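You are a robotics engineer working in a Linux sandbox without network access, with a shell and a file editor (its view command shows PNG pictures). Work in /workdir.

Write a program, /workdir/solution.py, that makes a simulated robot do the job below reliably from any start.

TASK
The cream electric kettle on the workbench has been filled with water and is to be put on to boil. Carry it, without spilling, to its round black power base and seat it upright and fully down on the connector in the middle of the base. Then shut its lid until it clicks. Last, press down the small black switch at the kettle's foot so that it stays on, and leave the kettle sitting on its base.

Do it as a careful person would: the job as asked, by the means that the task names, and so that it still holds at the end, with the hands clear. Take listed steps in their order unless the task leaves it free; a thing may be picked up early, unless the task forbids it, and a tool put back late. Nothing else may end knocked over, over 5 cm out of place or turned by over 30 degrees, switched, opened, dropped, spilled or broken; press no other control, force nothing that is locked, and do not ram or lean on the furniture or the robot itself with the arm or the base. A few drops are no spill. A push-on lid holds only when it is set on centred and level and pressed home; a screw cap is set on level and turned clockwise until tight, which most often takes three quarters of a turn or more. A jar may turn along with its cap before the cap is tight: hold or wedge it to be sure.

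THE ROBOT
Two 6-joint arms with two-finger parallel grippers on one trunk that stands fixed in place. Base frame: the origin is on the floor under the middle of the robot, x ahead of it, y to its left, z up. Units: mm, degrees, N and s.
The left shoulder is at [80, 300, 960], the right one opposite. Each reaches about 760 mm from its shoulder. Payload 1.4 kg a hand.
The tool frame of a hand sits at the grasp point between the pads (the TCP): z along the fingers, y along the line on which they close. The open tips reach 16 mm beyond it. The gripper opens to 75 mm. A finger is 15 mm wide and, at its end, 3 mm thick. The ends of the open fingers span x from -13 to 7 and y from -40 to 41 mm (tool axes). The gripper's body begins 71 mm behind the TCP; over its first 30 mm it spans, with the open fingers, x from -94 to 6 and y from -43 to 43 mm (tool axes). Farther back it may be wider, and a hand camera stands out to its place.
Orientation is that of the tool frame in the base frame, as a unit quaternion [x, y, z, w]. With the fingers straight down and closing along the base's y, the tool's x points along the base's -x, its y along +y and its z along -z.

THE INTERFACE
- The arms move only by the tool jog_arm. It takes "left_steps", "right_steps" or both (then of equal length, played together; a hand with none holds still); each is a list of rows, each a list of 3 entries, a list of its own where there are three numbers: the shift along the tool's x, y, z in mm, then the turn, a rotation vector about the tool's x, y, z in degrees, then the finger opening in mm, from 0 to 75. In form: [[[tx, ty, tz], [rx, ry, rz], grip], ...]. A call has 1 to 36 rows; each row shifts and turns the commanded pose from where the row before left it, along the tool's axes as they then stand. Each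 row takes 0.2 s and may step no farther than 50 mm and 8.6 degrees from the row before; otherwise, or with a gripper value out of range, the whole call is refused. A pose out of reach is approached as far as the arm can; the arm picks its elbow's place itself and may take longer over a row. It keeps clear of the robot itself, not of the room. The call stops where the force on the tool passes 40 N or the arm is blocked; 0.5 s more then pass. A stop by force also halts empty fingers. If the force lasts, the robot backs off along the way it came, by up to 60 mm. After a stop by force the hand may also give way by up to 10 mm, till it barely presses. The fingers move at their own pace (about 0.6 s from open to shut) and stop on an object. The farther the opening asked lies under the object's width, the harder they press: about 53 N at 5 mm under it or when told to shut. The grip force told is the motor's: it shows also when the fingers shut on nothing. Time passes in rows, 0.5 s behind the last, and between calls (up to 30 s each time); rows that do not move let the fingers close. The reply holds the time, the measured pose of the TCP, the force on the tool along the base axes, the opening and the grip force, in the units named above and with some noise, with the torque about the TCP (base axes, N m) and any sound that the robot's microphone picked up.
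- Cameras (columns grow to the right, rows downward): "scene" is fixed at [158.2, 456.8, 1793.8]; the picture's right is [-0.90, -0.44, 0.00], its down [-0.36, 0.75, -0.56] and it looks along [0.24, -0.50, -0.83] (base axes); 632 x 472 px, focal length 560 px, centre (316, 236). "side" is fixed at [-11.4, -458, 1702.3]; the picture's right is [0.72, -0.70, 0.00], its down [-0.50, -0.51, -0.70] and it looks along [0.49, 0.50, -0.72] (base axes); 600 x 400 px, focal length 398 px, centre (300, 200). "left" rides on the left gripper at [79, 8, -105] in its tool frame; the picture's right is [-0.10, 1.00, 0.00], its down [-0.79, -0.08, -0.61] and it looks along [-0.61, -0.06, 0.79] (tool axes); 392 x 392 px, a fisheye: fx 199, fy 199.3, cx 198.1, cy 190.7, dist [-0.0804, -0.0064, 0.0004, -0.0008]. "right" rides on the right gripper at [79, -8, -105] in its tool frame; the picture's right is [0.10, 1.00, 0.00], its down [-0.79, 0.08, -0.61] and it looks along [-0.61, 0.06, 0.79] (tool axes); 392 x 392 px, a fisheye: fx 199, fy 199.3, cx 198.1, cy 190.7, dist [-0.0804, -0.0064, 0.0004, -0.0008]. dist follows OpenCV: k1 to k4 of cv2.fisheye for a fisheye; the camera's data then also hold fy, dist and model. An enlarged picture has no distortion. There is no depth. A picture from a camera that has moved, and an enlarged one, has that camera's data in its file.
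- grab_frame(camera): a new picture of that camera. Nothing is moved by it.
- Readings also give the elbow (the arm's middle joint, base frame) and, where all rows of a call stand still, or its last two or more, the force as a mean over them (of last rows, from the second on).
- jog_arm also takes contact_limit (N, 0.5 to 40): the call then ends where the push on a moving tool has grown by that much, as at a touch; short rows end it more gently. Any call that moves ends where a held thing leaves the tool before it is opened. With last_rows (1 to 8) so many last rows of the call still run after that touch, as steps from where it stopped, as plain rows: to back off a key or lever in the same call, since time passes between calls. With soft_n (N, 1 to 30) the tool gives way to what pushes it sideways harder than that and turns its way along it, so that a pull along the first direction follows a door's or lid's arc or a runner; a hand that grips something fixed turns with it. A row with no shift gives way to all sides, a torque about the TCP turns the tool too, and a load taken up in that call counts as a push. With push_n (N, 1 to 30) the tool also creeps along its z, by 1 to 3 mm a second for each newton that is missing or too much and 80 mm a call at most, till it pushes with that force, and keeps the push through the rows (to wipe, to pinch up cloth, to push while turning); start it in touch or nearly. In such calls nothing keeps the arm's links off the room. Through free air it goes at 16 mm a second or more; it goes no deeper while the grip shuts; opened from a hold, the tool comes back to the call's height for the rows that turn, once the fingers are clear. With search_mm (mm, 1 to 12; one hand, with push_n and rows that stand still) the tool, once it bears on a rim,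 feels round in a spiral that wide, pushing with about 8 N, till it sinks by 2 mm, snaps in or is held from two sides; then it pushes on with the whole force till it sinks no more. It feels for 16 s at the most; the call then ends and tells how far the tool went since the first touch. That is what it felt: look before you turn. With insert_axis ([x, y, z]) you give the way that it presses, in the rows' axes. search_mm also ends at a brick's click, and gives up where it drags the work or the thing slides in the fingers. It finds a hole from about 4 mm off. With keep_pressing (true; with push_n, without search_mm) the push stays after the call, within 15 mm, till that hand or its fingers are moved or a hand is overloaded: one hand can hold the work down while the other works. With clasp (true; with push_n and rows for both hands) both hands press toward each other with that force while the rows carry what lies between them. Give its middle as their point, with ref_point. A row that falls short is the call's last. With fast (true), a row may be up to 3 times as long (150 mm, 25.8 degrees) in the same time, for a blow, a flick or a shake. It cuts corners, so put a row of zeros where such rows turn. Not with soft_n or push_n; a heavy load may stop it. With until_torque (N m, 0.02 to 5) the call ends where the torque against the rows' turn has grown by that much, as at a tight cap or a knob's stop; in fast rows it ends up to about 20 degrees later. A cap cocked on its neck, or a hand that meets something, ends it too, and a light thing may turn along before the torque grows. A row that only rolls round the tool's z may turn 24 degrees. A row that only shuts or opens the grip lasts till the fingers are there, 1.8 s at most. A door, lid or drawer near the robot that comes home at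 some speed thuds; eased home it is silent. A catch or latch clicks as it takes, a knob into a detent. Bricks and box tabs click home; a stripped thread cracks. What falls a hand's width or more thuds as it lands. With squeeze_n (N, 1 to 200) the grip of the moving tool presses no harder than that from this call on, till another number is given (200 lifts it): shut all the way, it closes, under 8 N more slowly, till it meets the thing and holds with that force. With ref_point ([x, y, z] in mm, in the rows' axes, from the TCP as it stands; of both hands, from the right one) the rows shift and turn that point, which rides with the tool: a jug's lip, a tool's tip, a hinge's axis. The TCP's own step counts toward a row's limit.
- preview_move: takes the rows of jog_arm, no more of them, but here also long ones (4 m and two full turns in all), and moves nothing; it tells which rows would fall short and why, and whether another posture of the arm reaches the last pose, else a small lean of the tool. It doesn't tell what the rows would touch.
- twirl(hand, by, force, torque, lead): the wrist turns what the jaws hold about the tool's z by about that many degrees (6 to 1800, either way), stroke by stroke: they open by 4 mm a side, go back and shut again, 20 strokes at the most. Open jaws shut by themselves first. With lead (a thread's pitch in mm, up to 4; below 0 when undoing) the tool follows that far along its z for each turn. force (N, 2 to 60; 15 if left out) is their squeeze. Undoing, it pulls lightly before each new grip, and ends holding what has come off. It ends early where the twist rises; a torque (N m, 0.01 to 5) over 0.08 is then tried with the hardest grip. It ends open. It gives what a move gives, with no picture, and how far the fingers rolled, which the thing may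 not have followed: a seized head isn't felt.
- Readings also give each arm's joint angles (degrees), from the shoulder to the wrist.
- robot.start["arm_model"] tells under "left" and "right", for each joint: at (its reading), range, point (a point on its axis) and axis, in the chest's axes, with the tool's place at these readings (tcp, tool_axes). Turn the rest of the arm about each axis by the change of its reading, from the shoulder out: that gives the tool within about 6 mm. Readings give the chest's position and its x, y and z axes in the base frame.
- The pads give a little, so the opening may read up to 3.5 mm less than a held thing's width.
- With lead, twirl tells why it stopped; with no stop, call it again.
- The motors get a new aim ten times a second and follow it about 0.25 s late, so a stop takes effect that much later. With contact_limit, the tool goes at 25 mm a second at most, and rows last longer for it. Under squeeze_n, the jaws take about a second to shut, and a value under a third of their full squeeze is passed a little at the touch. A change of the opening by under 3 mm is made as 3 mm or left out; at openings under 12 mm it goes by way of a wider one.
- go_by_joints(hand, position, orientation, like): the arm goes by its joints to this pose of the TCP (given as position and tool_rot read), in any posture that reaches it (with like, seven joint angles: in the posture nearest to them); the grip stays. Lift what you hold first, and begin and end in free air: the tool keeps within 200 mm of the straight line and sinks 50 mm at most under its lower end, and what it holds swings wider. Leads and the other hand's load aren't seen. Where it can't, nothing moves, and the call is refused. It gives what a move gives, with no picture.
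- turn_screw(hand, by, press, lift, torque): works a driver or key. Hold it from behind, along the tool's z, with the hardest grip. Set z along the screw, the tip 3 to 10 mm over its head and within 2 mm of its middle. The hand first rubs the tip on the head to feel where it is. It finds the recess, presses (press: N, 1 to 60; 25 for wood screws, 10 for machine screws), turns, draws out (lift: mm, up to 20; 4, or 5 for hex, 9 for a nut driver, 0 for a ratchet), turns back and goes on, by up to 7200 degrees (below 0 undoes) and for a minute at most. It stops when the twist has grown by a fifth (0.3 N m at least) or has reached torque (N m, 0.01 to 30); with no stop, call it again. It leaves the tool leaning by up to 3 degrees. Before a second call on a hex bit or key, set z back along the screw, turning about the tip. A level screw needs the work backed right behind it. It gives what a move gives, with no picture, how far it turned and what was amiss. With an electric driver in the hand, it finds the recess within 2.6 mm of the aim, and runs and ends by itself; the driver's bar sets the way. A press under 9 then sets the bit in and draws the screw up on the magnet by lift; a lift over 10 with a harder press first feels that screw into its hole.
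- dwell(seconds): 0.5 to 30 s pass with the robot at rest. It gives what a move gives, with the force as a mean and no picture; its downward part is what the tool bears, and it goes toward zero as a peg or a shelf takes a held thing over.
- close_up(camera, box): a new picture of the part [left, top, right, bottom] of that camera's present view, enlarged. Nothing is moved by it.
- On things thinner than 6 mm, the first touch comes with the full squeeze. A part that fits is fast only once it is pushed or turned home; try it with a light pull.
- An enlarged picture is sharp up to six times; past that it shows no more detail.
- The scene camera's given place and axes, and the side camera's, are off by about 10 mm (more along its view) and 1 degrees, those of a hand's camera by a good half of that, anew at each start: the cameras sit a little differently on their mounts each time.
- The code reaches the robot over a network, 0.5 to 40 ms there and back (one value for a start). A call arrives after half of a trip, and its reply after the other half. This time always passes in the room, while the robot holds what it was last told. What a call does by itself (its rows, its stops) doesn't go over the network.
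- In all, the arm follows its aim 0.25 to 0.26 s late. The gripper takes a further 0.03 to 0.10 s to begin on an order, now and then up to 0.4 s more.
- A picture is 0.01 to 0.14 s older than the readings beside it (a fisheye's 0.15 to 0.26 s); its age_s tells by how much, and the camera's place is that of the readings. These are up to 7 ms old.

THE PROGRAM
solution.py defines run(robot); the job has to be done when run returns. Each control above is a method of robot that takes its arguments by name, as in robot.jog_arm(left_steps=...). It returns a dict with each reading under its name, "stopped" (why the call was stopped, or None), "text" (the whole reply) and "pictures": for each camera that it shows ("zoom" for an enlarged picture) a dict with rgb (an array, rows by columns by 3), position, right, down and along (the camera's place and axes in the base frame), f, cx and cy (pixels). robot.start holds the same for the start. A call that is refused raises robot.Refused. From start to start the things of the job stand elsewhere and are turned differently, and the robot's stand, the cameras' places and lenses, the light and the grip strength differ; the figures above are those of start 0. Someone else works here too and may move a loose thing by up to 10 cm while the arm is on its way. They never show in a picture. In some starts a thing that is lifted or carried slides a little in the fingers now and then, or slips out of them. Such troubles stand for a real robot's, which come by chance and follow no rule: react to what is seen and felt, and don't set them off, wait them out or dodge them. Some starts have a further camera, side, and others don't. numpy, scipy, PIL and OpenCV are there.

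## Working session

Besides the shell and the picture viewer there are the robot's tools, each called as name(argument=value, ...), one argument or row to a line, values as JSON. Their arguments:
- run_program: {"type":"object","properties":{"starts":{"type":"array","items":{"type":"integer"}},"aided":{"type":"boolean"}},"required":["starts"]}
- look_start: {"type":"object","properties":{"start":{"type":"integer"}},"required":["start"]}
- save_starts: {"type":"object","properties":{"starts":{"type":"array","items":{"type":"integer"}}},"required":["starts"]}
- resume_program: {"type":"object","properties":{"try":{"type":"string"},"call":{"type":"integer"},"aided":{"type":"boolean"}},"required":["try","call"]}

Start 0 reads:
t: 0.0
left_position: [399.0, 302.3, 884.6]
left_tool_rot: [0.002, 1.0, 0.004, 0.004]
left_contact_force: [-0.5, -0.4, -0.4]
left_ft_torque: [0.04, 0.01, -0.03]
left_finger_gap: 74.9
left_finger_force: 0.1
left_joint angles: [-0.2, 26.7, 0.0, 93.3, 59.5, 90.4, -0.3]
left_elbow: [199.0, 299.8, 1196.1]
right_position: [306.1, -302.5, 884.4]
right_tool_rot: [0.001, 1.0, -0.004, 0.002]
right_contact_force: [0.1, -0.5, -0.2]
right_ft_torque: [0.01, -0.01, 0.01]
right_finger_gap: 74.9
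right_finger_force: 0.1
right_joint angles: [-0.3, 7.9, 0.0, 118.4, 53.5, 90.4, -0.2]
right_elbow: [116.0, -300.1, 1220.8]
chest position: [0.1, -0.1, 960.0]
chest axes: [[1.0, 0.0, 0.0], [0.0, 1.0, 0.0], [0.0, 0.0, 1.0]]
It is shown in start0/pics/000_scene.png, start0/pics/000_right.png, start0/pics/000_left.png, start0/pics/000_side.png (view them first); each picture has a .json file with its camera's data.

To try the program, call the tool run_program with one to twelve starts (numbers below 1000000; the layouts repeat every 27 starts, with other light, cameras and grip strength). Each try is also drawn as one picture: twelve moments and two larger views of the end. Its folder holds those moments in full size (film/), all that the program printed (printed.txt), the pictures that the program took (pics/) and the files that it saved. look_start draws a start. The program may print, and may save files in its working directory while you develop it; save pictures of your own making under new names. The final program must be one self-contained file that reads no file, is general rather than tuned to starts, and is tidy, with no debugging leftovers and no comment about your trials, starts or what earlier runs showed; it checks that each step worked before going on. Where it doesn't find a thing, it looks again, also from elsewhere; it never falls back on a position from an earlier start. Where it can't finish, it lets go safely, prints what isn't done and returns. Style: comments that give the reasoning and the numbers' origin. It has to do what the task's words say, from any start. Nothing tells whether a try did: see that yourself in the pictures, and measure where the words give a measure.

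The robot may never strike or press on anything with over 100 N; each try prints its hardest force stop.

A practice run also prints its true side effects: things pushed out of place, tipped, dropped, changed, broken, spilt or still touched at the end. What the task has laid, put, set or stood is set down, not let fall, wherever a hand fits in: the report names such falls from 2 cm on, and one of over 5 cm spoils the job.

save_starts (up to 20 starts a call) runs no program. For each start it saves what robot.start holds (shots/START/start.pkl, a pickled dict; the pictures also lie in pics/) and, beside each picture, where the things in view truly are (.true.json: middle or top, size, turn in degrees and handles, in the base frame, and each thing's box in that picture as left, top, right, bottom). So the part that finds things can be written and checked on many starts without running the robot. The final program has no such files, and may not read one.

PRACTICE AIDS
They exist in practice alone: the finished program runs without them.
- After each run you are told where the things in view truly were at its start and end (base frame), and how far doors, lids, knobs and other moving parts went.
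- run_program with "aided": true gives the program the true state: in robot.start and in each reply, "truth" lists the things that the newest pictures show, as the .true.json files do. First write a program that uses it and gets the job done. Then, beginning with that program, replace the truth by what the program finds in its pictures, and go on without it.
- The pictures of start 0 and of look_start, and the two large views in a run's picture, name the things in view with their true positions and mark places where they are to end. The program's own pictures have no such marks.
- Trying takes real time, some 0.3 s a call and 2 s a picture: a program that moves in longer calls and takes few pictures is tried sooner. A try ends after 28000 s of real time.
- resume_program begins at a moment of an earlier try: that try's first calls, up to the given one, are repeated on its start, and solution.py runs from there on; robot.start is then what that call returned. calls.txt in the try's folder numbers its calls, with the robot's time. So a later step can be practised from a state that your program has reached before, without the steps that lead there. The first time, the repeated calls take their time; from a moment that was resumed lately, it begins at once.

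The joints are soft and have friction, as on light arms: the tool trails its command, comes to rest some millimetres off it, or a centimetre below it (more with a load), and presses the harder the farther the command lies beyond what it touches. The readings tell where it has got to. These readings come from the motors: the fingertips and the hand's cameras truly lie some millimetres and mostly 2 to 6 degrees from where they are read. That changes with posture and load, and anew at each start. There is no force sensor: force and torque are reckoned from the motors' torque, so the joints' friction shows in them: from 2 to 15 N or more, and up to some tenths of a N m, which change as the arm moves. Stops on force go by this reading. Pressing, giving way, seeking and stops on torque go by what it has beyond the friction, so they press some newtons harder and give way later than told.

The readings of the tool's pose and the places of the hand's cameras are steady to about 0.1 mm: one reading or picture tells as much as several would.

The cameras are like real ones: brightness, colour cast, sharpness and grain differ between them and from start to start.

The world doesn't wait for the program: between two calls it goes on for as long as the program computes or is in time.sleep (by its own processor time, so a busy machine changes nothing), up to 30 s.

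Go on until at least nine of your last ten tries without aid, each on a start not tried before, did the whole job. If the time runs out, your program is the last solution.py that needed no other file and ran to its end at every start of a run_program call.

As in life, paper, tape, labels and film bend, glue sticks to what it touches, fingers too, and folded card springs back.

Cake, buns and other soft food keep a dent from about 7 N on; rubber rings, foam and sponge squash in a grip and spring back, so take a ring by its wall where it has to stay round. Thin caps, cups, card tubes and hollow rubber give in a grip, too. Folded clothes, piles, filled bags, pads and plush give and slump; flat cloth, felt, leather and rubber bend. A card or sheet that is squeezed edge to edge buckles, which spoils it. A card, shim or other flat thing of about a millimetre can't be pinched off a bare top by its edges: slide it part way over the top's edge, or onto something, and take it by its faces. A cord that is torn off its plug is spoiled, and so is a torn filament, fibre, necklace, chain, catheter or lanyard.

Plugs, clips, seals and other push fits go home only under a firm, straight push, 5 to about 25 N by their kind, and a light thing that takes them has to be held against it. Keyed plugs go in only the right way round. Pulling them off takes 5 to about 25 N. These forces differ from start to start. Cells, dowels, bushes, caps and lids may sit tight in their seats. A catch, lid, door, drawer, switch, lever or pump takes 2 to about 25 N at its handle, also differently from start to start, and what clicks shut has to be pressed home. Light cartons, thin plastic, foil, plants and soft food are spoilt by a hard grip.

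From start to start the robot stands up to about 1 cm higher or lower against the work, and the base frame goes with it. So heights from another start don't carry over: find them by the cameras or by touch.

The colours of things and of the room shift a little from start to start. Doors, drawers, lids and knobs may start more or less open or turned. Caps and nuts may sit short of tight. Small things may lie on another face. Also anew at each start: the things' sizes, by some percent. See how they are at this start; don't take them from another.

```bash
cd /workdir; ls -laR . | head -50; for f in start0/pics/*.json; do echo $f; cat $f; echo; done; nproc; free -g; python3 -V; pip list 2>/dev/null
```

```text
.:
total 16
drwxr-xr-x  4 agent agent 4096 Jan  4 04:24 .
drwxr-xr-x 22 root  root  4096 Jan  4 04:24 ..
drwxr-xr-x  2 agent agent 4096 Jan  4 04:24 pics
drwxr-xr-x  3 agent agent 4096 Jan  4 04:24 start0

./pics:
total 8
drwxr-xr-x 2 agent agent 4096 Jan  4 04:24 .
drwxr-xr-x 4 agent agent 4096 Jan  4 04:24 ..

./start0:
total 12
drwxr-xr-x 3 agent agent 4096 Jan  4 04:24 .
drwxr-xr-x 4 agent agent 4096 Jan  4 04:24 ..
drwxr-xr-x 2 agent agent 4096 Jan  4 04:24 pics

./start0/pics:
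total 1224
drwxr-xr-x 2 agent agent   4096 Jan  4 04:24 .
drwxr-xr-x 3 agent agent   4096 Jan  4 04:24 ..
-rw-r--r-- 1 agent agent    272 Jan  1  1970 000_left.json
-rw-r--r-- 1 agent agent 210666 Jan  1  1970 000_left.png
-rw-r--r-- 1 agent agent    275 Jan  1  1970 000_right.json
-rw-r--r-- 1 agent agent 199277 Jan  1  1970 000_right.png
-rw-r--r-- 1 agent agent    196 Jan  1  1970 000_scene.json
-rw-r--r-- 1 agent agent 427519 Jan  1  1970 000_scene.png
-rw-r--r-- 1 agent agent    194 Jan  1  1970 000_side.json
-rw-r--r-- 1 agent agent 384352 Jan  1  1970 000_side.png
start0/pics/000_left.json
{"position": [316.8, 308.6, 990.3], "right": [0.1007, 0.9949, 0.007], "down": [0.7809, -0.0834, 0.6191], "along": [0.6165, -0.0568, -0.7853], "f": 199.0, "cx": 198.1, "cy": 190.7, "fy": 199.3, "dist": [-0.0804, -0.0064, 0.0004, -0.0008], "model": "fisheye", "age_s": 0.21}
start0/pics/000_right.json
{"position": [225.9, -308.6, 987.0], "right": [-0.0954, 0.9954, -0.0082], "down": [0.7852, 0.0803, 0.6141], "along": [0.6118, 0.0522, -0.7893], "f": 199.0, "cx": 198.1, "cy": 190.7, "fy": 199.3, "dist": [-0.0804, -0.0064, 0.0004, -0.0008], "model": "fisheye", "age_s": 0.239}
start0/pics/000_scene.json
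{"position": [158.2, 456.8, 1793.8], "right": [-0.8995, -0.437, 0.0], "down": [-0.3627, 0.7466, -0.5577], "along": [0.2437, -0.5016, -0.8301], "f": 559.8, "cx": 316.0, "cy": 236.0, "age_s": 0.106}
start0/pics/000_side.json
{"position": [-11.4, -458.0, 1702.3], "right": [0.7156, -0.6985, 0.0], "down": [-0.5, -0.5122, -0.6983], "along": [0.4878, 0.4997, -0.7158], "f": 397.6, "cx": 300.0, "cy": 200.0, "age_s": 0.057}
2
               total        used        free      shared  buff/cache   available
Mem:               3           0           3           0           0           3
Swap:              0           0           0
Python 3.13.15
```

View /workdir/start0/pics/000_scene.png

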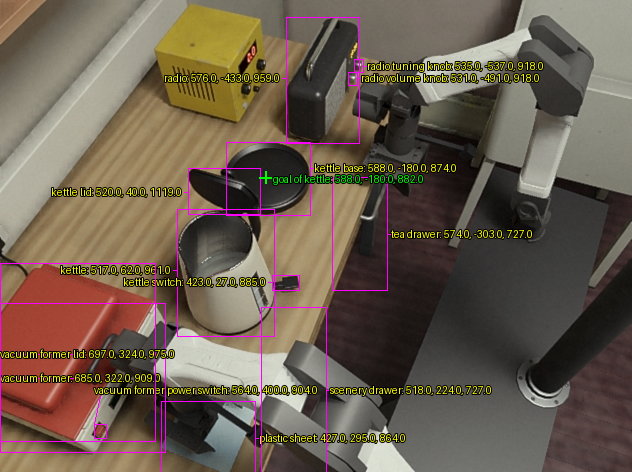

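View /workdir/start0/pics/000_side.png

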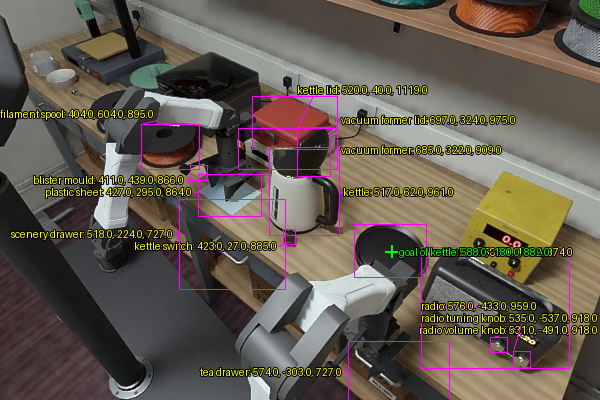

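View /workdir/start0/pics/000_left.png

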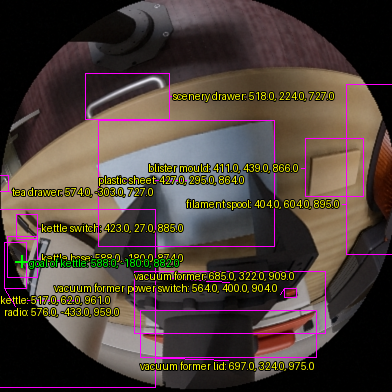

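View /workdir/start0/pics/000_right.png

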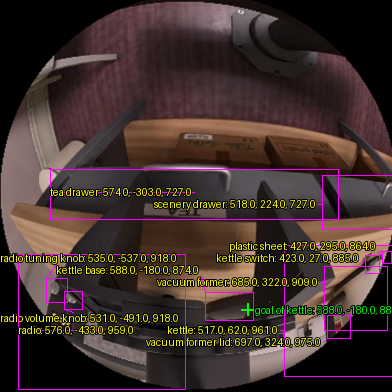

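save_starts(
  starts=[0,1,2,3,4,5,6,7,8,9,10,11,12,13,14,15,16,17,18,19],
)

```text
shots/0: start.pkl, pics/000_scene.true.json, pics/000_right.true.json, pics/000_left.true.json, pics/000_side.true.json
shots/1: start.pkl, pics/000_scene.true.json, pics/000_right.true.json, pics/000_left.true.json, pics/000_side.true.json
shots/2: start.pkl, pics/000_scene.true.json, pics/000_right.true.json, pics/000_left.true.json, pics/000_side.true.json
shots/3: start.pkl, pics/000_scene.true.json, pics/000_right.true.json, pics/000_left.true.json, pics/000_side.true.json
shots/4: start.pkl, pics/000_scene.true.json, pics/000_right.true.json, pics/000_left.true.json, pics/000_side.true.json
shots/5: start.pkl, pics/000_scene.true.json, pics/000_right.true.json, pics/000_left.true.json, pics/000_side.true.json
shots/6: start.pkl, pics/000_scene.true.json, pics/000_right.true.json, pics/000_left.true.json, pics/000_side.true.json
shots/7: start.pkl, pics/000_scene.true.json, pics/000_right.true.json, pics/000_left.true.json, pics/000_side.true.json
shots/8: start.pkl, pics/000_scene.true.json, pics/000_right.true.json, pics/000_left.true.json, pics/000_side.true.json
shots/9: start.pkl, pics/000_scene.true.json, pics/000_right.true.json, pics/000_left.true.json, pics/000_side.true.json
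shots/10: start.pkl, pics/000_scene.true.json, pics/000_right.true.json, pics/000_left.true.json, pics/000_side.true.json
shots/11: start.pkl, pics/000_scene.true.json, pics/000_right.true.json, pics/000_left.true.json, pics/000_side.true.json
shots/12: start.pkl, pics/000_scene.true.json, pics/000_right.true.json, pics/000_left.true.json, pics/000_side.true.json
shots/13: start.pkl, pics/000_scene.true.json, pics/000_right.true.json, pics/000_left.true.json, pics/000_side.true.json
shots/14: start.pkl, pics/000_scene.true.json, pics/000_right.true.json, pics/000_left.true.json, pics/000_side.true.json
shots/15: start.pkl, pics/000_scene.true.json, pics/000_right.true.json, pics/000_left.true.json, pics/000_side.true.json
shots/16: start.pkl, pics/000_scene.true.json, pics/000_right.true.json, pics/000_left.true.json, pics/000_side.true.json
shots/17: start.pkl, pics/000_scene.true.json, pics/000_right.true.json, pics/000_left.true.json, pics/000_side.true.json
shots/18: start.pkl, pics/000_scene.true.json, pics/000_right.true.json, pics/000_left.true.json, pics/000_side.true.json
shots/19: start.pkl, pics/000_scene.true.json, pics/000_right.true.json, pics/000_left.true.json, pics/000_side.true.json
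```

save_starts(
  starts=[20,21,22,23,24,25,26,27,28,29,30,31,32,33,34,35,36,37,38,39],
)

```text
shots/20: start.pkl, pics/000_scene.true.json, pics/000_right.true.json, pics/000_left.true.json, pics/000_side.true.json
shots/21: start.pkl, pics/000_scene.true.json, pics/000_right.true.json, pics/000_left.true.json, pics/000_side.true.json
shots/22: start.pkl, pics/000_scene.true.json, pics/000_right.true.json, pics/000_left.true.json, pics/000_side.true.json
shots/23: start.pkl, pics/000_scene.true.json, pics/000_right.true.json, pics/000_left.true.json, pics/000_side.true.json
shots/24: start.pkl, pics/000_scene.true.json, pics/000_right.true.json, pics/000_left.true.json, pics/000_side.true.json
shots/25: start.pkl, pics/000_scene.true.json, pics/000_right.true.json, pics/000_left.true.json, pics/000_side.true.json
shots/26: start.pkl, pics/000_scene.true.json, pics/000_right.true.json, pics/000_left.true.json, pics/000_side.true.json
shots/27: start.pkl, pics/000_scene.true.json, pics/000_right.true.json, pics/000_left.true.json, pics/000_side.true.json
shots/28: start.pkl, pics/000_scene.true.json, pics/000_right.true.json, pics/000_left.true.json, pics/000_side.true.json
shots/29: start.pkl, pics/000_scene.true.json, pics/000_right.true.json, pics/000_left.true.json, pics/000_side.true.json
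shots/30: start.pkl, pics/000_scene.true.json, pics/000_right.true.json, pics/000_left.true.json, pics/000_side.true.json
shots/31: start.pkl, pics/000_scene.true.json, pics/000_right.true.json, pics/000_left.true.json, pics/000_side.true.json
shots/32: start.pkl, pics/000_scene.true.json, pics/000_right.true.json, pics/000_left.true.json, pics/000_side.true.json
shots/33: start.pkl, pics/000_scene.true.json, pics/000_right.true.json, pics/000_left.true.json, pics/000_side.true.json
shots/34: start.pkl, pics/000_scene.true.json, pics/000_right.true.json, pics/000_left.true.json, pics/000_side.true.json
shots/35: start.pkl, pics/000_scene.true.json, pics/000_right.true.json, pics/000_left.true.json, pics/000_side.true.json
shots/36: start.pkl, pics/000_scene.true.json, pics/000_right.true.json, pics/000_left.true.json, pics/000_side.true.json
shots/37: start.pkl, pics/000_scene.true.json, pics/000_right.true.json, pics/000_left.true.json, pics/000_side.true.json
shots/38: start.pkl, pics/000_scene.true.json, pics/000_right.true.json, pics/000_left.true.json, pics/000_side.true.json
shots/39: start.pkl, pics/000_scene.true.json, pics/000_right.true.json, pics/000_left.true.json, pics/000_side.true.json
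```

```bash
cd /workdir; ls shots/0 shots/0/pics; cat shots/0/pics/000_scene.true.json; echo; python3 -c "
import pickle
s=pickle.load(open('shots/0/start.pkl','rb'))
for k,v in s.items():
    if k=='pictures':
        for c,p in v.items(): print(c,{a:(b.shape if a=='rgb' else b) for a,b in p.items()})
    else: print(k,':',v)
"; python3 -c "
import cv2, scipy, numpy; print(cv2.__version__, scipy.__version__, numpy.__version__)
try:
    import matplotlib; print('mpl')
except Exception as e: print(e)"; which gcc g++ cc
```

```text
shots/0:
pics
start.pkl

shots/0/pics:
000_left.json
000_left.png
000_left.true.json
000_right.json
000_right.png
000_right.true.json
000_scene.json
000_scene.png
000_scene.true.json
000_side.json
000_side.png
000_side.true.json
{"time_s": 0.0, "things": [{"name": "kettle", "centre": [517.0, 62.0, 961.0], "size": [219.0, 156.0, 196.0], "yaw": -84.0, "tilt": 0, "foot_top_z": [863.0, 1058.0], "handles": [[527.0, -31.0, 976.0]], "box": [177, 209, 274, 336]}, {"name": "kettle base", "top": [588.0, -180.0, 879.0], "size": [20.0, 20.0], "yaw": -169.0}, {"name": "kettle lid", "centre": [520.0, 40.0, 1119.0], "handles": [[521.0, 19.0, 1138.0]], "moves": "turns", "axis": [0.99, 0.11, 0.0], "pivot": [520.0, 32.0, 1061.0], "now": 81.9, "shut_open": [0.0, 82.0], "box": [188, 168, 260, 214]}, {"name": "kettle switch", "centre": [423.0, 27.0, 885.0], "handles": [[419.0, 25.0, 889.0]], "moves": "turns", "axis": [0.59, -0.81, 0.0], "pivot": [455.0, 50.0, 885.0], "now": -0.0, "shut_open": [0.0, 14.0], "box": [272, 275, 299, 290]}, {"name": "plastic sheet", "centre": [427.0, 295.0, 864.0], "size": [150.0, 120.0, 2.0], "yaw": -84.0, "tilt": 0, "foot_top_z": [863.0, 865.0], "box": [161, 401, 255, 472]}, {"name": "blister mould", "centre": [411.0, 439.0, 866.0], "size":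 [70.0, 44.0, 7.0], "yaw": -84.0, "tilt": 0, "foot_top_z": [863.0, 869.0]}, {"name": "vacuum former power switch", "centre": [564.0, 400.0, 904.0], "handles": [[558.0, 399.0, 912.0]], "moves": "turns", "axis": [-0.11, 0.99, 0.0], "pivot": [566.0, 400.0, 905.0], "now": -12.0, "shut_open": [-12.0, 12.0], "box": [94, 424, 106, 438]}, {"name": "scenery drawer", "centre": [518.0, 224.0, 727.0], "handles": [[324.0, 203.0, 741.0]], "moves": "slides", "axis": [-0.99, -0.11, 0.0], "now": 0.0, "shut_open": [0.0, 330.0], "box": [261, 307, 326, 472]}, {"name": "vacuum former", "centre": [685.0, 322.0, 909.0], "size": [240.0, 220.0, 92.0], "yaw": -84.0, "tilt": 0, "foot_top_z": [863.0, 955.0], "box": [0, 303, 165, 452]}, {"name": "radio volume knob", "centre": [531.0, -491.0, 918.0], "handles": [[529.0, -491.0, 918.0]], "moves": "turns", "axis": [0.99, 0.11, 0.0], "pivot": [539.0, -490.0, 918.0], "now": 0.0, "shut_open": [0.0, 270.0], "box": [348, 72, 357, 85]}, {"name": "filament spool", "centre": [404.0, 604.0, 895.0], "size": [200.0, 200.0, 65.0], "yaw": 126.0, "tilt": 0, "foot_top_z": [863.0, 928.0]}, {"name": "radio", "centre": [576.0, -433.0, 959.0], "size": [260.0, 86.0, 192.0], "yaw": -84.0, "tilt": 0, "foot_top_z": [863.0, 1055.0], "handles": [[576.0, -433.0, 1047.0]], "box": [286, 17, 359, 143]}, {"name": "kettle base", "centre": [588.0, -180.0, 874.0], "size": [179.0, 179.0, 23.0], "yaw": 11.0, "tilt": 0, "foot_top_z": [863.0, 886.0], "box": [226, 142, 310, 215]}, {"name": "tea drawer", "centre": [574.0, -303.0, 727.0], "handles": [[380.0, -324.0, 741.0]], "moves": "slides", "axis": [-0.99, -0.11, 0.0], "now": 0.0, "shut_open": [0.0, 330.0], "box": [332, 177, 387, 290]}, {"name": "vacuum former lid", "centre": [697.0, 324.0, 975.0], "handles": [[594.0, 313.0, 995.0]], "moves":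 "turns", "axis": [-0.11, 0.99, 0.0], "pivot": [799.0, 334.0, 957.0], "now": -0.0, "shut_open": [0.0, 100.0], "box": [0, 263, 155, 441]}, {"name": "radio tuning knob", "centre": [535.0, -537.0, 918.0], "handles": [[534.0, -537.0, 918.0]], "moves": "turns", "axis": [0.99, 0.11, 0.0], "pivot": [544.0, -536.0, 918.0], "now": 0.0, "shut_open": [0.0, 270.0], "box": [354, 59, 363, 72]}]}
stopped : None
text : t: 0.0
left_position: [399.0, 302.3, 884.6]
left_tool_rot: [0.002, 1.0, 0.004, 0.004]
left_contact_force: [-0.5, -0.4, -0.4]
left_ft_torque: [0.04, 0.01, -0.03]
left_finger_gap: 74.9
left_finger_force: 0.1
left_joint angles: [-0.2, 26.7, 0.0, 93.3, 59.5, 90.4, -0.3]
left_elbow: [199.0, 299.8, 1196.1]
right_position: [306.1, -302.5, 884.4]
right_tool_rot: [0.001, 1.0, -0.004, 0.002]
right_contact_force: [0.1, -0.5, -0.2]
right_ft_torque: [0.01, -0.01, 0.01]
right_finger_gap: 74.9
right_finger_force: 0.1
right_joint angles: [-0.3, 7.9, 0.0, 118.4, 53.5, 90.4, -0.2]
right_elbow: [116.0, -300.1, 1220.8]
chest position: [0.1, -0.1, 960.0]
chest axes: [[1.0, 0.0, 0.0], [0.0, 1.0, 0.0], [0.0, 0.0, 1.0]]
t : 0.0
left_position : [399.0, 302.3, 884.6]
left_tool_rot : [0.002, 1.0, 0.004, 0.004]
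left_contact_force : [-0.5, -0.4, -0.4]
left_ft_torque : [0.04, 0.01, -0.03]
left_finger_gap : 74.9
left_finger_force : 0.1
left_joint angles : [-0.2, 26.7, 0.0, 93.3, 59.5, 90.4, -0.3]
left_elbow : [199.0, 299.8, 1196.1]
right_position : [306.1, -302.5, 884.4]
right_tool_rot : [0.001, 1.0, -0.004, 0.002]
right_contact_force : [0.1, -0.5, -0.2]
right_ft_torque : [0.01, -0.01, 0.01]
right_finger_gap : 74.9
right_finger_force : 0.1
right_joint angles : [-0.3, 7.9, 0.0, 118.4, 53.5, 90.4, -0.2]
right_elbow : [116.0, -300.1, 1220.8]
chest position : [0.1, -0.1, 960.0]
chest axes : [[1.0, 0.0, 0.0], [0.0, 1.0, 0.0], [0.0, 0.0, 1.0]]
scene {'position': array([ 158.2,  456.8, 1793.8]), 'right': array([-0.8995, -0.437 ,  0.    ]), 'down': array([-0.3627,  0.7466, -0.5577]), 'along': array([ 0.2437, -0.5016, -0.8301]), 'f': 559.8, 'cx': 316.0, 'cy': 236.0, 'age_s': 0.106, 'rgb': (472, 632, 3)}
right {'position': array([ 225.9, -308.6,  987. ]), 'right': array([-0.0954,  0.9954, -0.0082]), 'down': array([0.7852, 0.0803, 0.6141]), 'along': array([ 0.6118,  0.0522, -0.7893]), 'f': 199.0, 'cx': 198.1, 'cy': 190.7, 'fy': 199.3, 'dist': array([-0.0804, -0.0064,  0.0004, -0.0008]), 'model': 'fisheye', 'age_s': 0.239, 'rgb': (392, 392, 3)}
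left {'position': array([316.8, 308.6, 990.3]), 'right': array([0.1007, 0.9949, 0.007 ]), 'down': array([ 0.7809, -0.0834,  0.6191]), 'along': array([ 0.6165, -0.0568, -0.7853]), 'f': 199.0, 'cx': 198.1, 'cy': 190.7, 'fy': 199.3, 'dist': array([-0.0804, -0.0064,  0.0004, -0.0008]), 'model': 'fisheye', 'age_s': 0.21, 'rgb': (392, 392, 3)}
side {'position': array([ -11.4, -458. , 1702.3]), 'right': array([ 0.7156, -0.6985,  0.    ]), 'down': array([-0.5   , -0.5122, -0.6983]), 'along': array([ 0.4878,  0.4997, -0.7158]), 'f': 397.6, 'cx': 300.0, 'cy': 200.0, 'age_s': 0.057, 'rgb': (400, 600, 3)}
arm_model : {'left': {'at': [-0.15, 26.69, 0.0, 93.27, 59.52, 90.44, -0.31], 'range': [[-148.0, 173.0], [-88.0, 118.0], [0.0, 0.0], [2.0, 175.0], [-88.0, 88.0], [2.0, 178.0], [-118.0, 118.0]], 'point': [[60.0, 300.0, -40.9], [80.0, 300.0, 0.0], [80.0, 300.0, 0.0], [198.6, 300.3, 235.9], [440.8, 301.0, 165.5], [481.0, 301.1, 91.9], [441.8, 301.3, 56.2]], 'axis': [[0.0, 0.0, -1.0], [-0.0027, 1.0, 0.0], [0.0, 0.0, 0.0], [-0.0027, 1.0, 0.0], [-0.0027, 1.0, 0.0], [1.0, 0.0027, 0.0091], [-0.0091, -0.0078, 0.9999]], 'slides': [False, False, False, False, False, False, False], 'tcp': [399.0, 302.4, -75.2], 'tool_axes': [[-1.0, 0.0027, -0.0091], [0.0027, 1.0, 0.0078], [0.0091, 0.0078, -0.9999]]}, 'right': {'at': [-0.27, 7.92, 0.0, 118.4, 53.49, 90.37, -0.2], 'range': [[-148.0, 173.0], [-88.0, 118.0], [0.0, 0.0], [2.0, 175.0], [-88.0, 88.0], [2.0, 178.0], [-118.0, 118.0]], 'point': [[60.0, -300.0, -40.9], [80.0, -300.1, 0.0], [80.0, -300.1, 0.0], [116.4, -300.2, 261.5], [349.3, -301.3, 164.7], [389.1, -301.5, 90.9], [349.7, -301.6, 55.4]], 'axis': [[0.0, 0.0, 1.0], [0.0047, 1.0, 0.0], [0.0, 0.0, 0.0], [0.0047, 1.0, 0.0], [0.0047, 1.0, 0.0], [-1.0, 0.0047, -0.0033], [0.0033, -0.0065, -1.0]],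 'slides': [False, False, False, False, False, False, False], 'tcp': [306.1, -302.4, -75.7], 'tool_axes': [[-1.0, 0.0012, -0.0033], [0.0012, 1.0, -0.0065], [0.0033, -0.0065, -1.0]]}}
4.12.0 1.16.1 2.3.5
No module named 'matplotlib'which: no gcc in (/usr/local/sbin:/usr/local/bin:/usr/sbin:/usr/bin:/sbin:/bin)
which: no g++ in (/usr/local/sbin:/usr/local/bin:/usr/sbin:/usr/bin:/sbin:/bin)
which: no cc in (/usr/local/sbin:/usr/local/bin:/usr/sbin:/usr/bin:/sbin:/bin)
```

```bash
cd /workdir; cat > show_truth.py <<'E'
import json,pickle,glob,sys,os
for i in sorted(int(d) for d in os.listdir('shots')):
    s=pickle.load(open(f'shots/{i}/start.pkl','rb'))
    T={}
    for f in glob.glob(f'shots/{i}/pics/*.true.json'):
        d=json.load(open(f))
        L=d if isinstance(d,list) else d.get('things',d)
        for t in L:
            if 'kettle' in t['name']: T[t['name']]=t
    print(i,list(s['pictures']),s['left_position'],s['right_position'])
    for k,t in T.items(): print('   ',{a:b for a,b in t.items() if a!='box'})
E
python3 show_truth.py | head -70
```

```text
0 ['scene', 'right', 'left', 'side'] [399.0, 302.3, 884.6] [306.1, -302.5, 884.4]
    {'name': 'kettle', 'centre': [517.0, 62.0, 961.0], 'size': [219.0, 156.0, 196.0], 'yaw': -84.0, 'tilt': 0, 'foot_top_z': [863.0, 1058.0], 'handles': [[527.0, -31.0, 976.0]]}
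    {'name': 'kettle base', 'centre': [588.0, -180.0, 874.0], 'size': [179.0, 179.0, 23.0], 'yaw': 11.0, 'tilt': 0, 'foot_top_z': [863.0, 886.0]}
    {'name': 'kettle lid', 'centre': [520.0, 40.0, 1119.0], 'handles': [[521.0, 19.0, 1138.0]], 'moves': 'turns', 'axis': [0.99, 0.11, 0.0], 'pivot': [520.0, 32.0, 1061.0], 'now': 81.9, 'shut_open': [0.0, 82.0]}
    {'name': 'kettle switch', 'centre': [423.0, 27.0, 885.0], 'handles': [[419.0, 25.0, 889.0]], 'moves': 'turns', 'axis': [0.59, -0.81, 0.0], 'pivot': [455.0, 50.0, 885.0], 'now': -0.0, 'shut_open': [0.0, 14.0]}
1 ['scene', 'right', 'left', 'side'] [396.7, 300.6, 885.1] [396.7, -297.1, 884.2]
    {'name': 'kettle', 'centre': [567.0, -5.0, 951.0], 'size': [219.0, 156.0, 196.0], 'yaw': 178.0, 'tilt': 0, 'foot_top_z': [853.0, 1049.0], 'handles': [[473.0, -2.0, 967.0]]}
    {'name': 'kettle base', 'centre': [597.0, -229.0, 865.0], 'size': [179.0, 179.0, 23.0], 'yaw': -177.0, 'tilt': 0, 'foot_top_z': [853.0, 876.0]}
    {'name': 'kettle lid', 'centre': [545.0, -5.0, 1110.0], 'handles': [[524.0, -4.0, 1129.0]], 'moves': 'turns', 'axis': [-0.03, -1.0, 0.0], 'pivot': [536.0, -4.0, 1052.0], 'now': 81.9, 'shut_open': [0.0, 82.0]}
    {'name': 'kettle switch', 'centre': [546.0, 92.0, 875.0], 'handles': [[543.0, 96.0, 879.0]], 'moves': 'turns', 'axis': [-0.88, -0.47, 0.0], 'pivot': [564.0, 58.0, 875.0], 'now': -0.0, 'shut_open': [0.0, 14.0]}
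2 ['scene', 'right', 'left', 'side'] [397.5, 297.5, 885.9] [398.4, -299.5, 885.1]
    {'name': 'kettle', 'centre': [636.0, 106.0, 951.0], 'size': [219.0, 156.0, 196.0], 'yaw': -93.0, 'tilt': 0, 'foot_top_z': [853.0, 1048.0], 'handles': [[630.0, 13.0, 966.0]]}
    {'name': 'kettle base', 'centre': [655.0, -137.0, 864.0], 'size': [179.0, 179.0, 23.0], 'yaw': -82.0, 'tilt': 0, 'foot_top_z': [853.0, 876.0]}
    {'name': 'kettle lid', 'centre': [635.0, 84.0, 1109.0], 'handles': [[633.0, 63.0, 1128.0]], 'moves': 'turns', 'axis': [1.0, -0.06, 0.0], 'pivot': [634.0, 76.0, 1051.0], 'now': 81.9, 'shut_open': [0.0, 82.0]}
    {'name': 'kettle switch', 'centre': [538.0, 88.0, 875.0], 'handles': [[533.0, 86.0, 879.0]], 'moves': 'turns', 'axis': [0.45, -0.9, 0.0], 'pivot': [573.0, 105.0, 875.0], 'now': -0.0, 'shut_open': [0.0, 14.0]}
3 ['scene', 'right', 'left', 'side'] [397.6, 303.2, 885.5] [396.0, -297.5, 884.2]
    {'name': 'kettle', 'centre': [559.0, 81.0, 950.0], 'size': [219.0, 156.0, 196.0], 'yaw': -98.0, 'tilt': 0, 'foot_top_z': [852.0, 1047.0], 'handles': [[547.0, -11.0, 965.0]]}
    {'name': 'kettle base', 'centre': [678.0, -136.0, 863.0], 'size': [179.0, 179.0, 23.0], 'yaw': -87.0, 'tilt': 0, 'foot_top_z': [852.0, 875.0]}
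    {'name': 'kettle lid', 'centre': [557.0, 60.0, 1108.0], 'handles': [[554.0, 39.0, 1127.0]], 'moves': 'turns', 'axis': [0.99, -0.14, 0.0], 'pivot': [555.0, 52.0, 1050.0], 'now': 81.9, 'shut_open': [0.0, 82.0]}
    {'name': 'kettle switch', 'centre': [461.0, 71.0, 874.0], 'handles': [[456.0, 69.0, 878.0]], 'moves': 'turns', 'axis': [0.38, -0.93, 0.0], 'pivot': [497.0, 85.0, 874.0], 'now': -0.0, 'shut_open': [0.0, 14.0]}
4 ['scene', 'right', 'left', 'side'] [399.2, 298.4, 885.7] [397.1, -298.9, 884.3]
    {'name': 'kettle', 'centre': [589.0, 139.0, 966.0], 'size': [219.0, 156.0, 196.0], 'yaw': -84.0, 'tilt': 0, 'foot_top_z': [868.0, 1064.0], 'handles': [[598.0, 46.0, 981.0]]}
    {'name': 'kettle base', 'centre': [673.0, -84.0, 879.0], 'size': [179.0, 179.0, 23.0], 'yaw': -82.0, 'tilt': 0, 'foot_top_z': [868.0, 891.0]}
    {'name': 'kettle lid', 'centre': [591.0, 118.0, 1124.0], 'handles': [[593.0, 97.0, 1144.0]], 'moves': 'turns', 'axis': [1.0, 0.1, 0.0], 'pivot': [592.0, 109.0, 1067.0], 'now': 81.9, 'shut_open': [0.0, 82.0]}
    {'name': 'kettle switch', 'centre': [495.0, 106.0, 890.0], 'handles': [[491.0, 103.0, 894.0]], 'moves': 'turns', 'axis': [0.58, -0.81, 0.0], 'pivot': [527.0, 129.0, 890.0], 'now': -0.0, 'shut_open': [0.0, 14.0]}
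5 ['scene', 'right', 'left', 'side'] [395.8, 303.8, 886.1] [396.5, -299.9, 884.3]
    {'name': 'kettle', 'centre': [504.0, 143.0, 963.0], 'size': [219.0, 156.0, 196.0], 'yaw': -177.0, 'tilt': 0, 'foot_top_z': [865.0, 1061.0], 'handles': [[410.0, 138.0, 978.0]]}
    {'name': 'kettle base', 'centre': [610.0, -71.0, 877.0], 'size': [179.0, 179.0, 23.0], 'yaw': 75.0, 'tilt': 0, 'foot_top_z': [865.0, 888.0]}
    {'name': 'kettle lid', 'centre': [482.0, 141.0, 1121.0], 'handles': [[461.0, 141.0, 1141.0]], 'moves': 'turns', 'axis': [0.05, -1.0, 0.0], 'pivot': [474.0, 141.0, 1064.0], 'now': 81.9, 'shut_open': [0.0, 82.0]}
    {'name': 'kettle switch', 'centre': [475.0, 238.0, 887.0], 'handles': [[473.0, 242.0, 891.0]], 'moves': 'turns', 'axis': [-0.84, -0.54, 0.0], 'pivot': [496.0, 205.0, 887.0], 'now': -0.0, 'shut_open': [0.0, 14.0]}
6 ['scene', 'right', 'left', 'side'] [398.2, 300.9, 884.7] [305.4, -299.4, 884.4]
    {'name': 'kettle', 'centre': [572.0, 81.0, 967.0], 'size': [219.0, 156.0, 196.0], 'yaw': 177.0, 'tilt': 0, 'foot_top_z': [869.0, 1065.0], 'handles': [[479.0, 85.0, 983.0]]}
    {'name': 'kettle base', 'centre': [634.0, -167.0, 881.0], 'size': [179.0, 179.0, 23.0], 'yaw': -93.0, 'tilt': 0, 'foot_top_z': [869.0, 892.0]}
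    {'name': 'kettle lid', 'centre': [551.0, 81.0, 1126.0], 'handles': [[530.0, 83.0, 1145.0]], 'moves': 'turns', 'axis': [-0.05, -1.0, 0.0], 'pivot': [542.0, 82.0, 1068.0], 'now': 81.9, 'shut_open': [0.0, 82.0]}
    {'name': 'kettle switch', 'centre': [553.0, 178.0, 891.0], 'handles': [[550.0, 183.0, 895.0]], 'moves': 'turns', 'axis': [-0.89, -0.46, 0.0], 'pivot': [571.0, 143.0, 891.0], 'now': -0.0, 'shut_open': [0.0, 14.0]}
7 ['scene', 'right', 'left', 'side'] [396.9, 303.6, 885.1] [394.0, -297.4, 884.0]
    {'name': 'kettle', 'centre': [597.0, 53.0, 957.0], 'size': [219.0, 156.0, 196.0], 'yaw': 176.0, 'tilt': 0, 'foot_top_z': [859.0, 1055.0], 'handles': [[504.0, 59.0, 972.0]]}
    {'name': 'kettle base', 'centre': [676.0, -177.0, 871.0], 'size': [179.0, 179.0, 23.0], 'yaw': 99.0, 'tilt': 0, 'foot_top_z': [859.0, 882.0]}
    {'name': 'kettle lid', 'centre': [575.0, 54.0, 1115.0], 'handles': [[554.0, 56.0, 1135.0]], 'moves': 'turns', 'axis': [-0.07, -1.0, 0.0], 'pivot': [567.0, 55.0, 1058.0], 'now': 81.9, 'shut_open': [0.0, 82.0]}
    {'name': 'kettle switch', 'centre': [580.0, 151.0, 881.0], 'handles': [[578.0, 155.0, 885.0]], 'moves': 'turns', 'axis': [-0.9, -0.44, 0.0], 'pivot': [597.0, 115.0, 881.0], 'now': -0.0, 'shut_open': [0.0, 14.0]}
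8 ['scene', 'right', 'left', 'side'] [399.5, 303.1, 886.2] [399.0, -303.2, 884.3]
    {'name': 'kettle', 'centre': [590.0, 24.0, 954.0], 'size': [219.0, 156.0, 196.0], 'yaw': -94.0, 'tilt': 0, 'foot_top_z': [856.0, 1052.0], 'handles': [[583.0, -69.0, 969.0]]}
    {'name': 'kettle base', 'centre': [623.0, -227.0, 867.0], 'size': [179.0, 179.0, 23.0], 'yaw': 73.0, 'tilt': 0, 'foot_top_z': [856.0, 879.0]}
    {'name': 'kettle lid', 'centre': [589.0, 3.0, 1112.0], 'handles': [[587.0, -18.0, 1132.0]], 'moves': 'turns', 'axis': [1.0, -0.08, 0.0], 'pivot': [588.0, -6.0, 1055.0], 'now': 81.9, 'shut_open': [0.0, 82.0]}
    {'name': 'kettle switch', 'centre': [492.0, 8.0, 878.0], 'handles': [[488.0, 6.0, 882.0]], 'moves': 'turns', 'axis': [0.43, -0.9, 0.0], 'pivot': [528.0, 25.0, 878.0], 'now': -0.0, 'shut_open': [0.0, 14.0]}
9 ['scene', 'right', 'left', 'side'] [393.7, 300.2, 890.2] [306.0, -301.8, 884.2]
    {'name': 'kettle', 'centre': [562.0, 42.0, 967.0], 'size': [219.0, 156.0, 196.0], 'yaw': -93.0, 'tilt': 0, 'foot_top_z': [869.0, 1064.0], 'handles': [[557.0, -52.0, 982.0]]}
    {'name': 'kettle base', 'centre': [586.0, -195.0, 880.0], 'size': [179.0, 179.0, 23.0], 'yaw': -8.0, 'tilt': 0, 'foot_top_z': [869.0, 892.0]}
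    {'name': 'kettle lid', 'centre': [561.0, 20.0, 1125.0], 'handles': [[560.0, -1.0, 1144.0]], 'moves': 'turns', 'axis': [1.0, -0.05, 0.0], 'pivot': [560.0, 12.0, 1067.0], 'now': 81.9, 'shut_open': [0.0, 82.0]}
    {'name': 'kettle switch', 'centre': [464.0, 22.0, 891.0], 'handles': [[460.0, 20.0, 895.0]], 'moves': 'turns', 'axis': [0.46, -0.89, 0.0], 'pivot': [499.0, 40.0, 891.0], 'now': -0.0, 'shut_open': [0.0, 14.0]}
10 ['scene', 'right', 'left', 'side'] [397.0, 297.7, 885.3] [397.0, -301.3, 883.9]
    {'name': 'kettle', 'centre': [622.0, 72.0, 964.0], 'size': [219.0, 156.0, 196.0], 'yaw': 177.0, 'tilt': 0, 'foot_top_z': [866.0, 1062.0], 'handles': [[528.0, 78.0, 979.0]]}
    {'name': 'kettle base', 'centre': [686.0, -153.0, 878.0], 'size': [179.0, 179.0, 23.0], 'yaw': -169.0, 'tilt': 0, 'foot_top_z': [866.0, 889.0]}
    {'name': 'kettle lid', 'centre': [600.0, 73.0, 1122.0], 'handles': [[579.0, 75.0, 1142.0]], 'moves': 'turns', 'axis': [-0.06, -1.0, 0.0], 'pivot': [592.0, 74.0, 1065.0], 'now': 81.9, 'shut_open': [0.0, 82.0]}
    {'name': 'kettle switch', 'centre': [604.0, 170.0, 888.0], 'handles': [[601.0, 174.0, 892.0]], 'moves': 'turns', 'axis': [-0.9, -0.44, 0.0], 'pivot': [621.0, 135.0, 888.0], 'now': -0.0, 'shut_open': [0.0, 14.0]}
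11 ['scene', 'right', 'left', 'side'] [397.2, 300.6, 884.9] [396.3, -299.7, 883.9]
    {'name': 'kettle', 'centre': [546.0, 32.0, 954.0], 'size': [219.0, 156.0, 196.0], 'yaw': -90.0, 'tilt': 0, 'foot_top_z': [856.0, 1052.0], 'handles': [[547.0, -61.0, 969.0]]}
    {'name': 'kettle base', 'centre': [596.0, -199.0, 868.0], 'size': [179.0, 179.0, 23.0], 'yaw': 178.0, 'tilt': 0, 'foot_top_z': [856.0, 879.0]}
    {'name': 'kettle lid', 'centre': [547.0, 11.0, 1113.0], 'handles': [[547.0, -10.0, 1132.0]], 'moves': 'turns', 'axis': [1.0, 0.01, 0.0], 'pivot': [546.0, 2.0, 1055.0], 'now': 81.9, 'shut_open': [0.0, 82.0]}
    {'name': 'kettle switch', 'centre': [450.0, 8.0, 878.0], 'handles': [[446.0, 5.0, 882.0]], 'moves': 'turns', 'axis': [0.5, -0.86, 0.0], 'pivot': [484.0, 28.0, 878.0], 'now': -0.0, 'shut_open': [0.0, 14.0]}
12 ['scene', 'right', 'left', 'side'] [396.6, 300.9, 886.3] [398.1, -297.3, 885.8]
    {'name': 'kettle', 'centre': [462.0, 53.0, 963.0], 'size': [219.0, 156.0, 196.0], 'yaw': -30.0, 'tilt': 0, 'foot_top_z': [865.0, 1061.0], 'handles': [[543.0, 6.0, 978.0]]}
    {'name': 'kettle base', 'centre': [591.0, -224.0, 877.0], 'size': [179.0, 179.0, 23.0], 'yaw': 171.0, 'tilt': 0, 'foot_top_z': [865.0, 888.0]}
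    {'name': 'kettle lid', 'centre': [481.0, 43.0, 1121.0], 'handles': [[499.0, 32.0, 1141.0]], 'moves': 'turns', 'axis': [0.5, 0.86, 0.0], 'pivot': [488.0, 38.0, 1064.0], 'now': 81.9, 'shut_open': [0.0, 82.0]}
    {'name': 'kettle switch', 'centre': [434.0, -42.0, 887.0], 'handles': [[434.0, -47.0, 891.0]], 'moves': 'turns', 'axis': [1.0, 0.0, 0.0], 'pivot': [434.0, -3.0, 887.0], 'now': -0.0, 'shut_open': [0.0, 14.0]}
13 ['scene', 'right', 'left', 'side'] [397.0, 299.1, 885.5] [306.4, -300.3, 884.5]
    {'name': 'kettle', 'centre': [501.0, 41.0, 952.0], 'size': [219.0, 156.0, 196.0], 'yaw': -177.0, 'tilt': 0, 'foot_top_z': [855.0, 1050.0], 'handles': [[408.0, 36.0, 968.0]]}
    {'name': 'kettle base', 'centre': [585.0, -199.0, 866.0], 'size': [179.0, 179.0, 23.0], 'yaw': 5.0, 'tilt': 0, 'foot_top_z': [855.0, 878.0]}
    {'name': 'kettle lid', 'centre': [479.0, 39.0, 1111.0], 'handles': [[458.0, 39.0, 1130.0]], 'moves': 'turns', 'axis': [0.05, -1.0, 0.0], 'pivot': [471.0, 39.0, 1053.0], 'now': 81.9, 'shut_open': [0.0, 82.0]}
    {'name': 'kettle switch', 'centre': [472.0, 136.0, 877.0], 'handles': [[469.0, 140.0, 881.0]], 'moves': 'turns', 'axis': [-0.84, -0.55, 0.0], 'pivot': [493.0, 103.0, 877.0], 'now': -0.0, 'shut_open': [0.0, 14.0]}Traceback (most recent call last):
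  File "/workdir/show_truth.py", line 11, in <module>
    for k,t in T.items(): print('   ',{a:b for a,b in t.items() if a!='box'})
                          ~~~~~^^^^^^^^^^^^^^^^^^^^^^^^^^^^^^^^^^^^^^^^^^^^^^
BrokenPipeError: [Errno 32] Broken pipe
```

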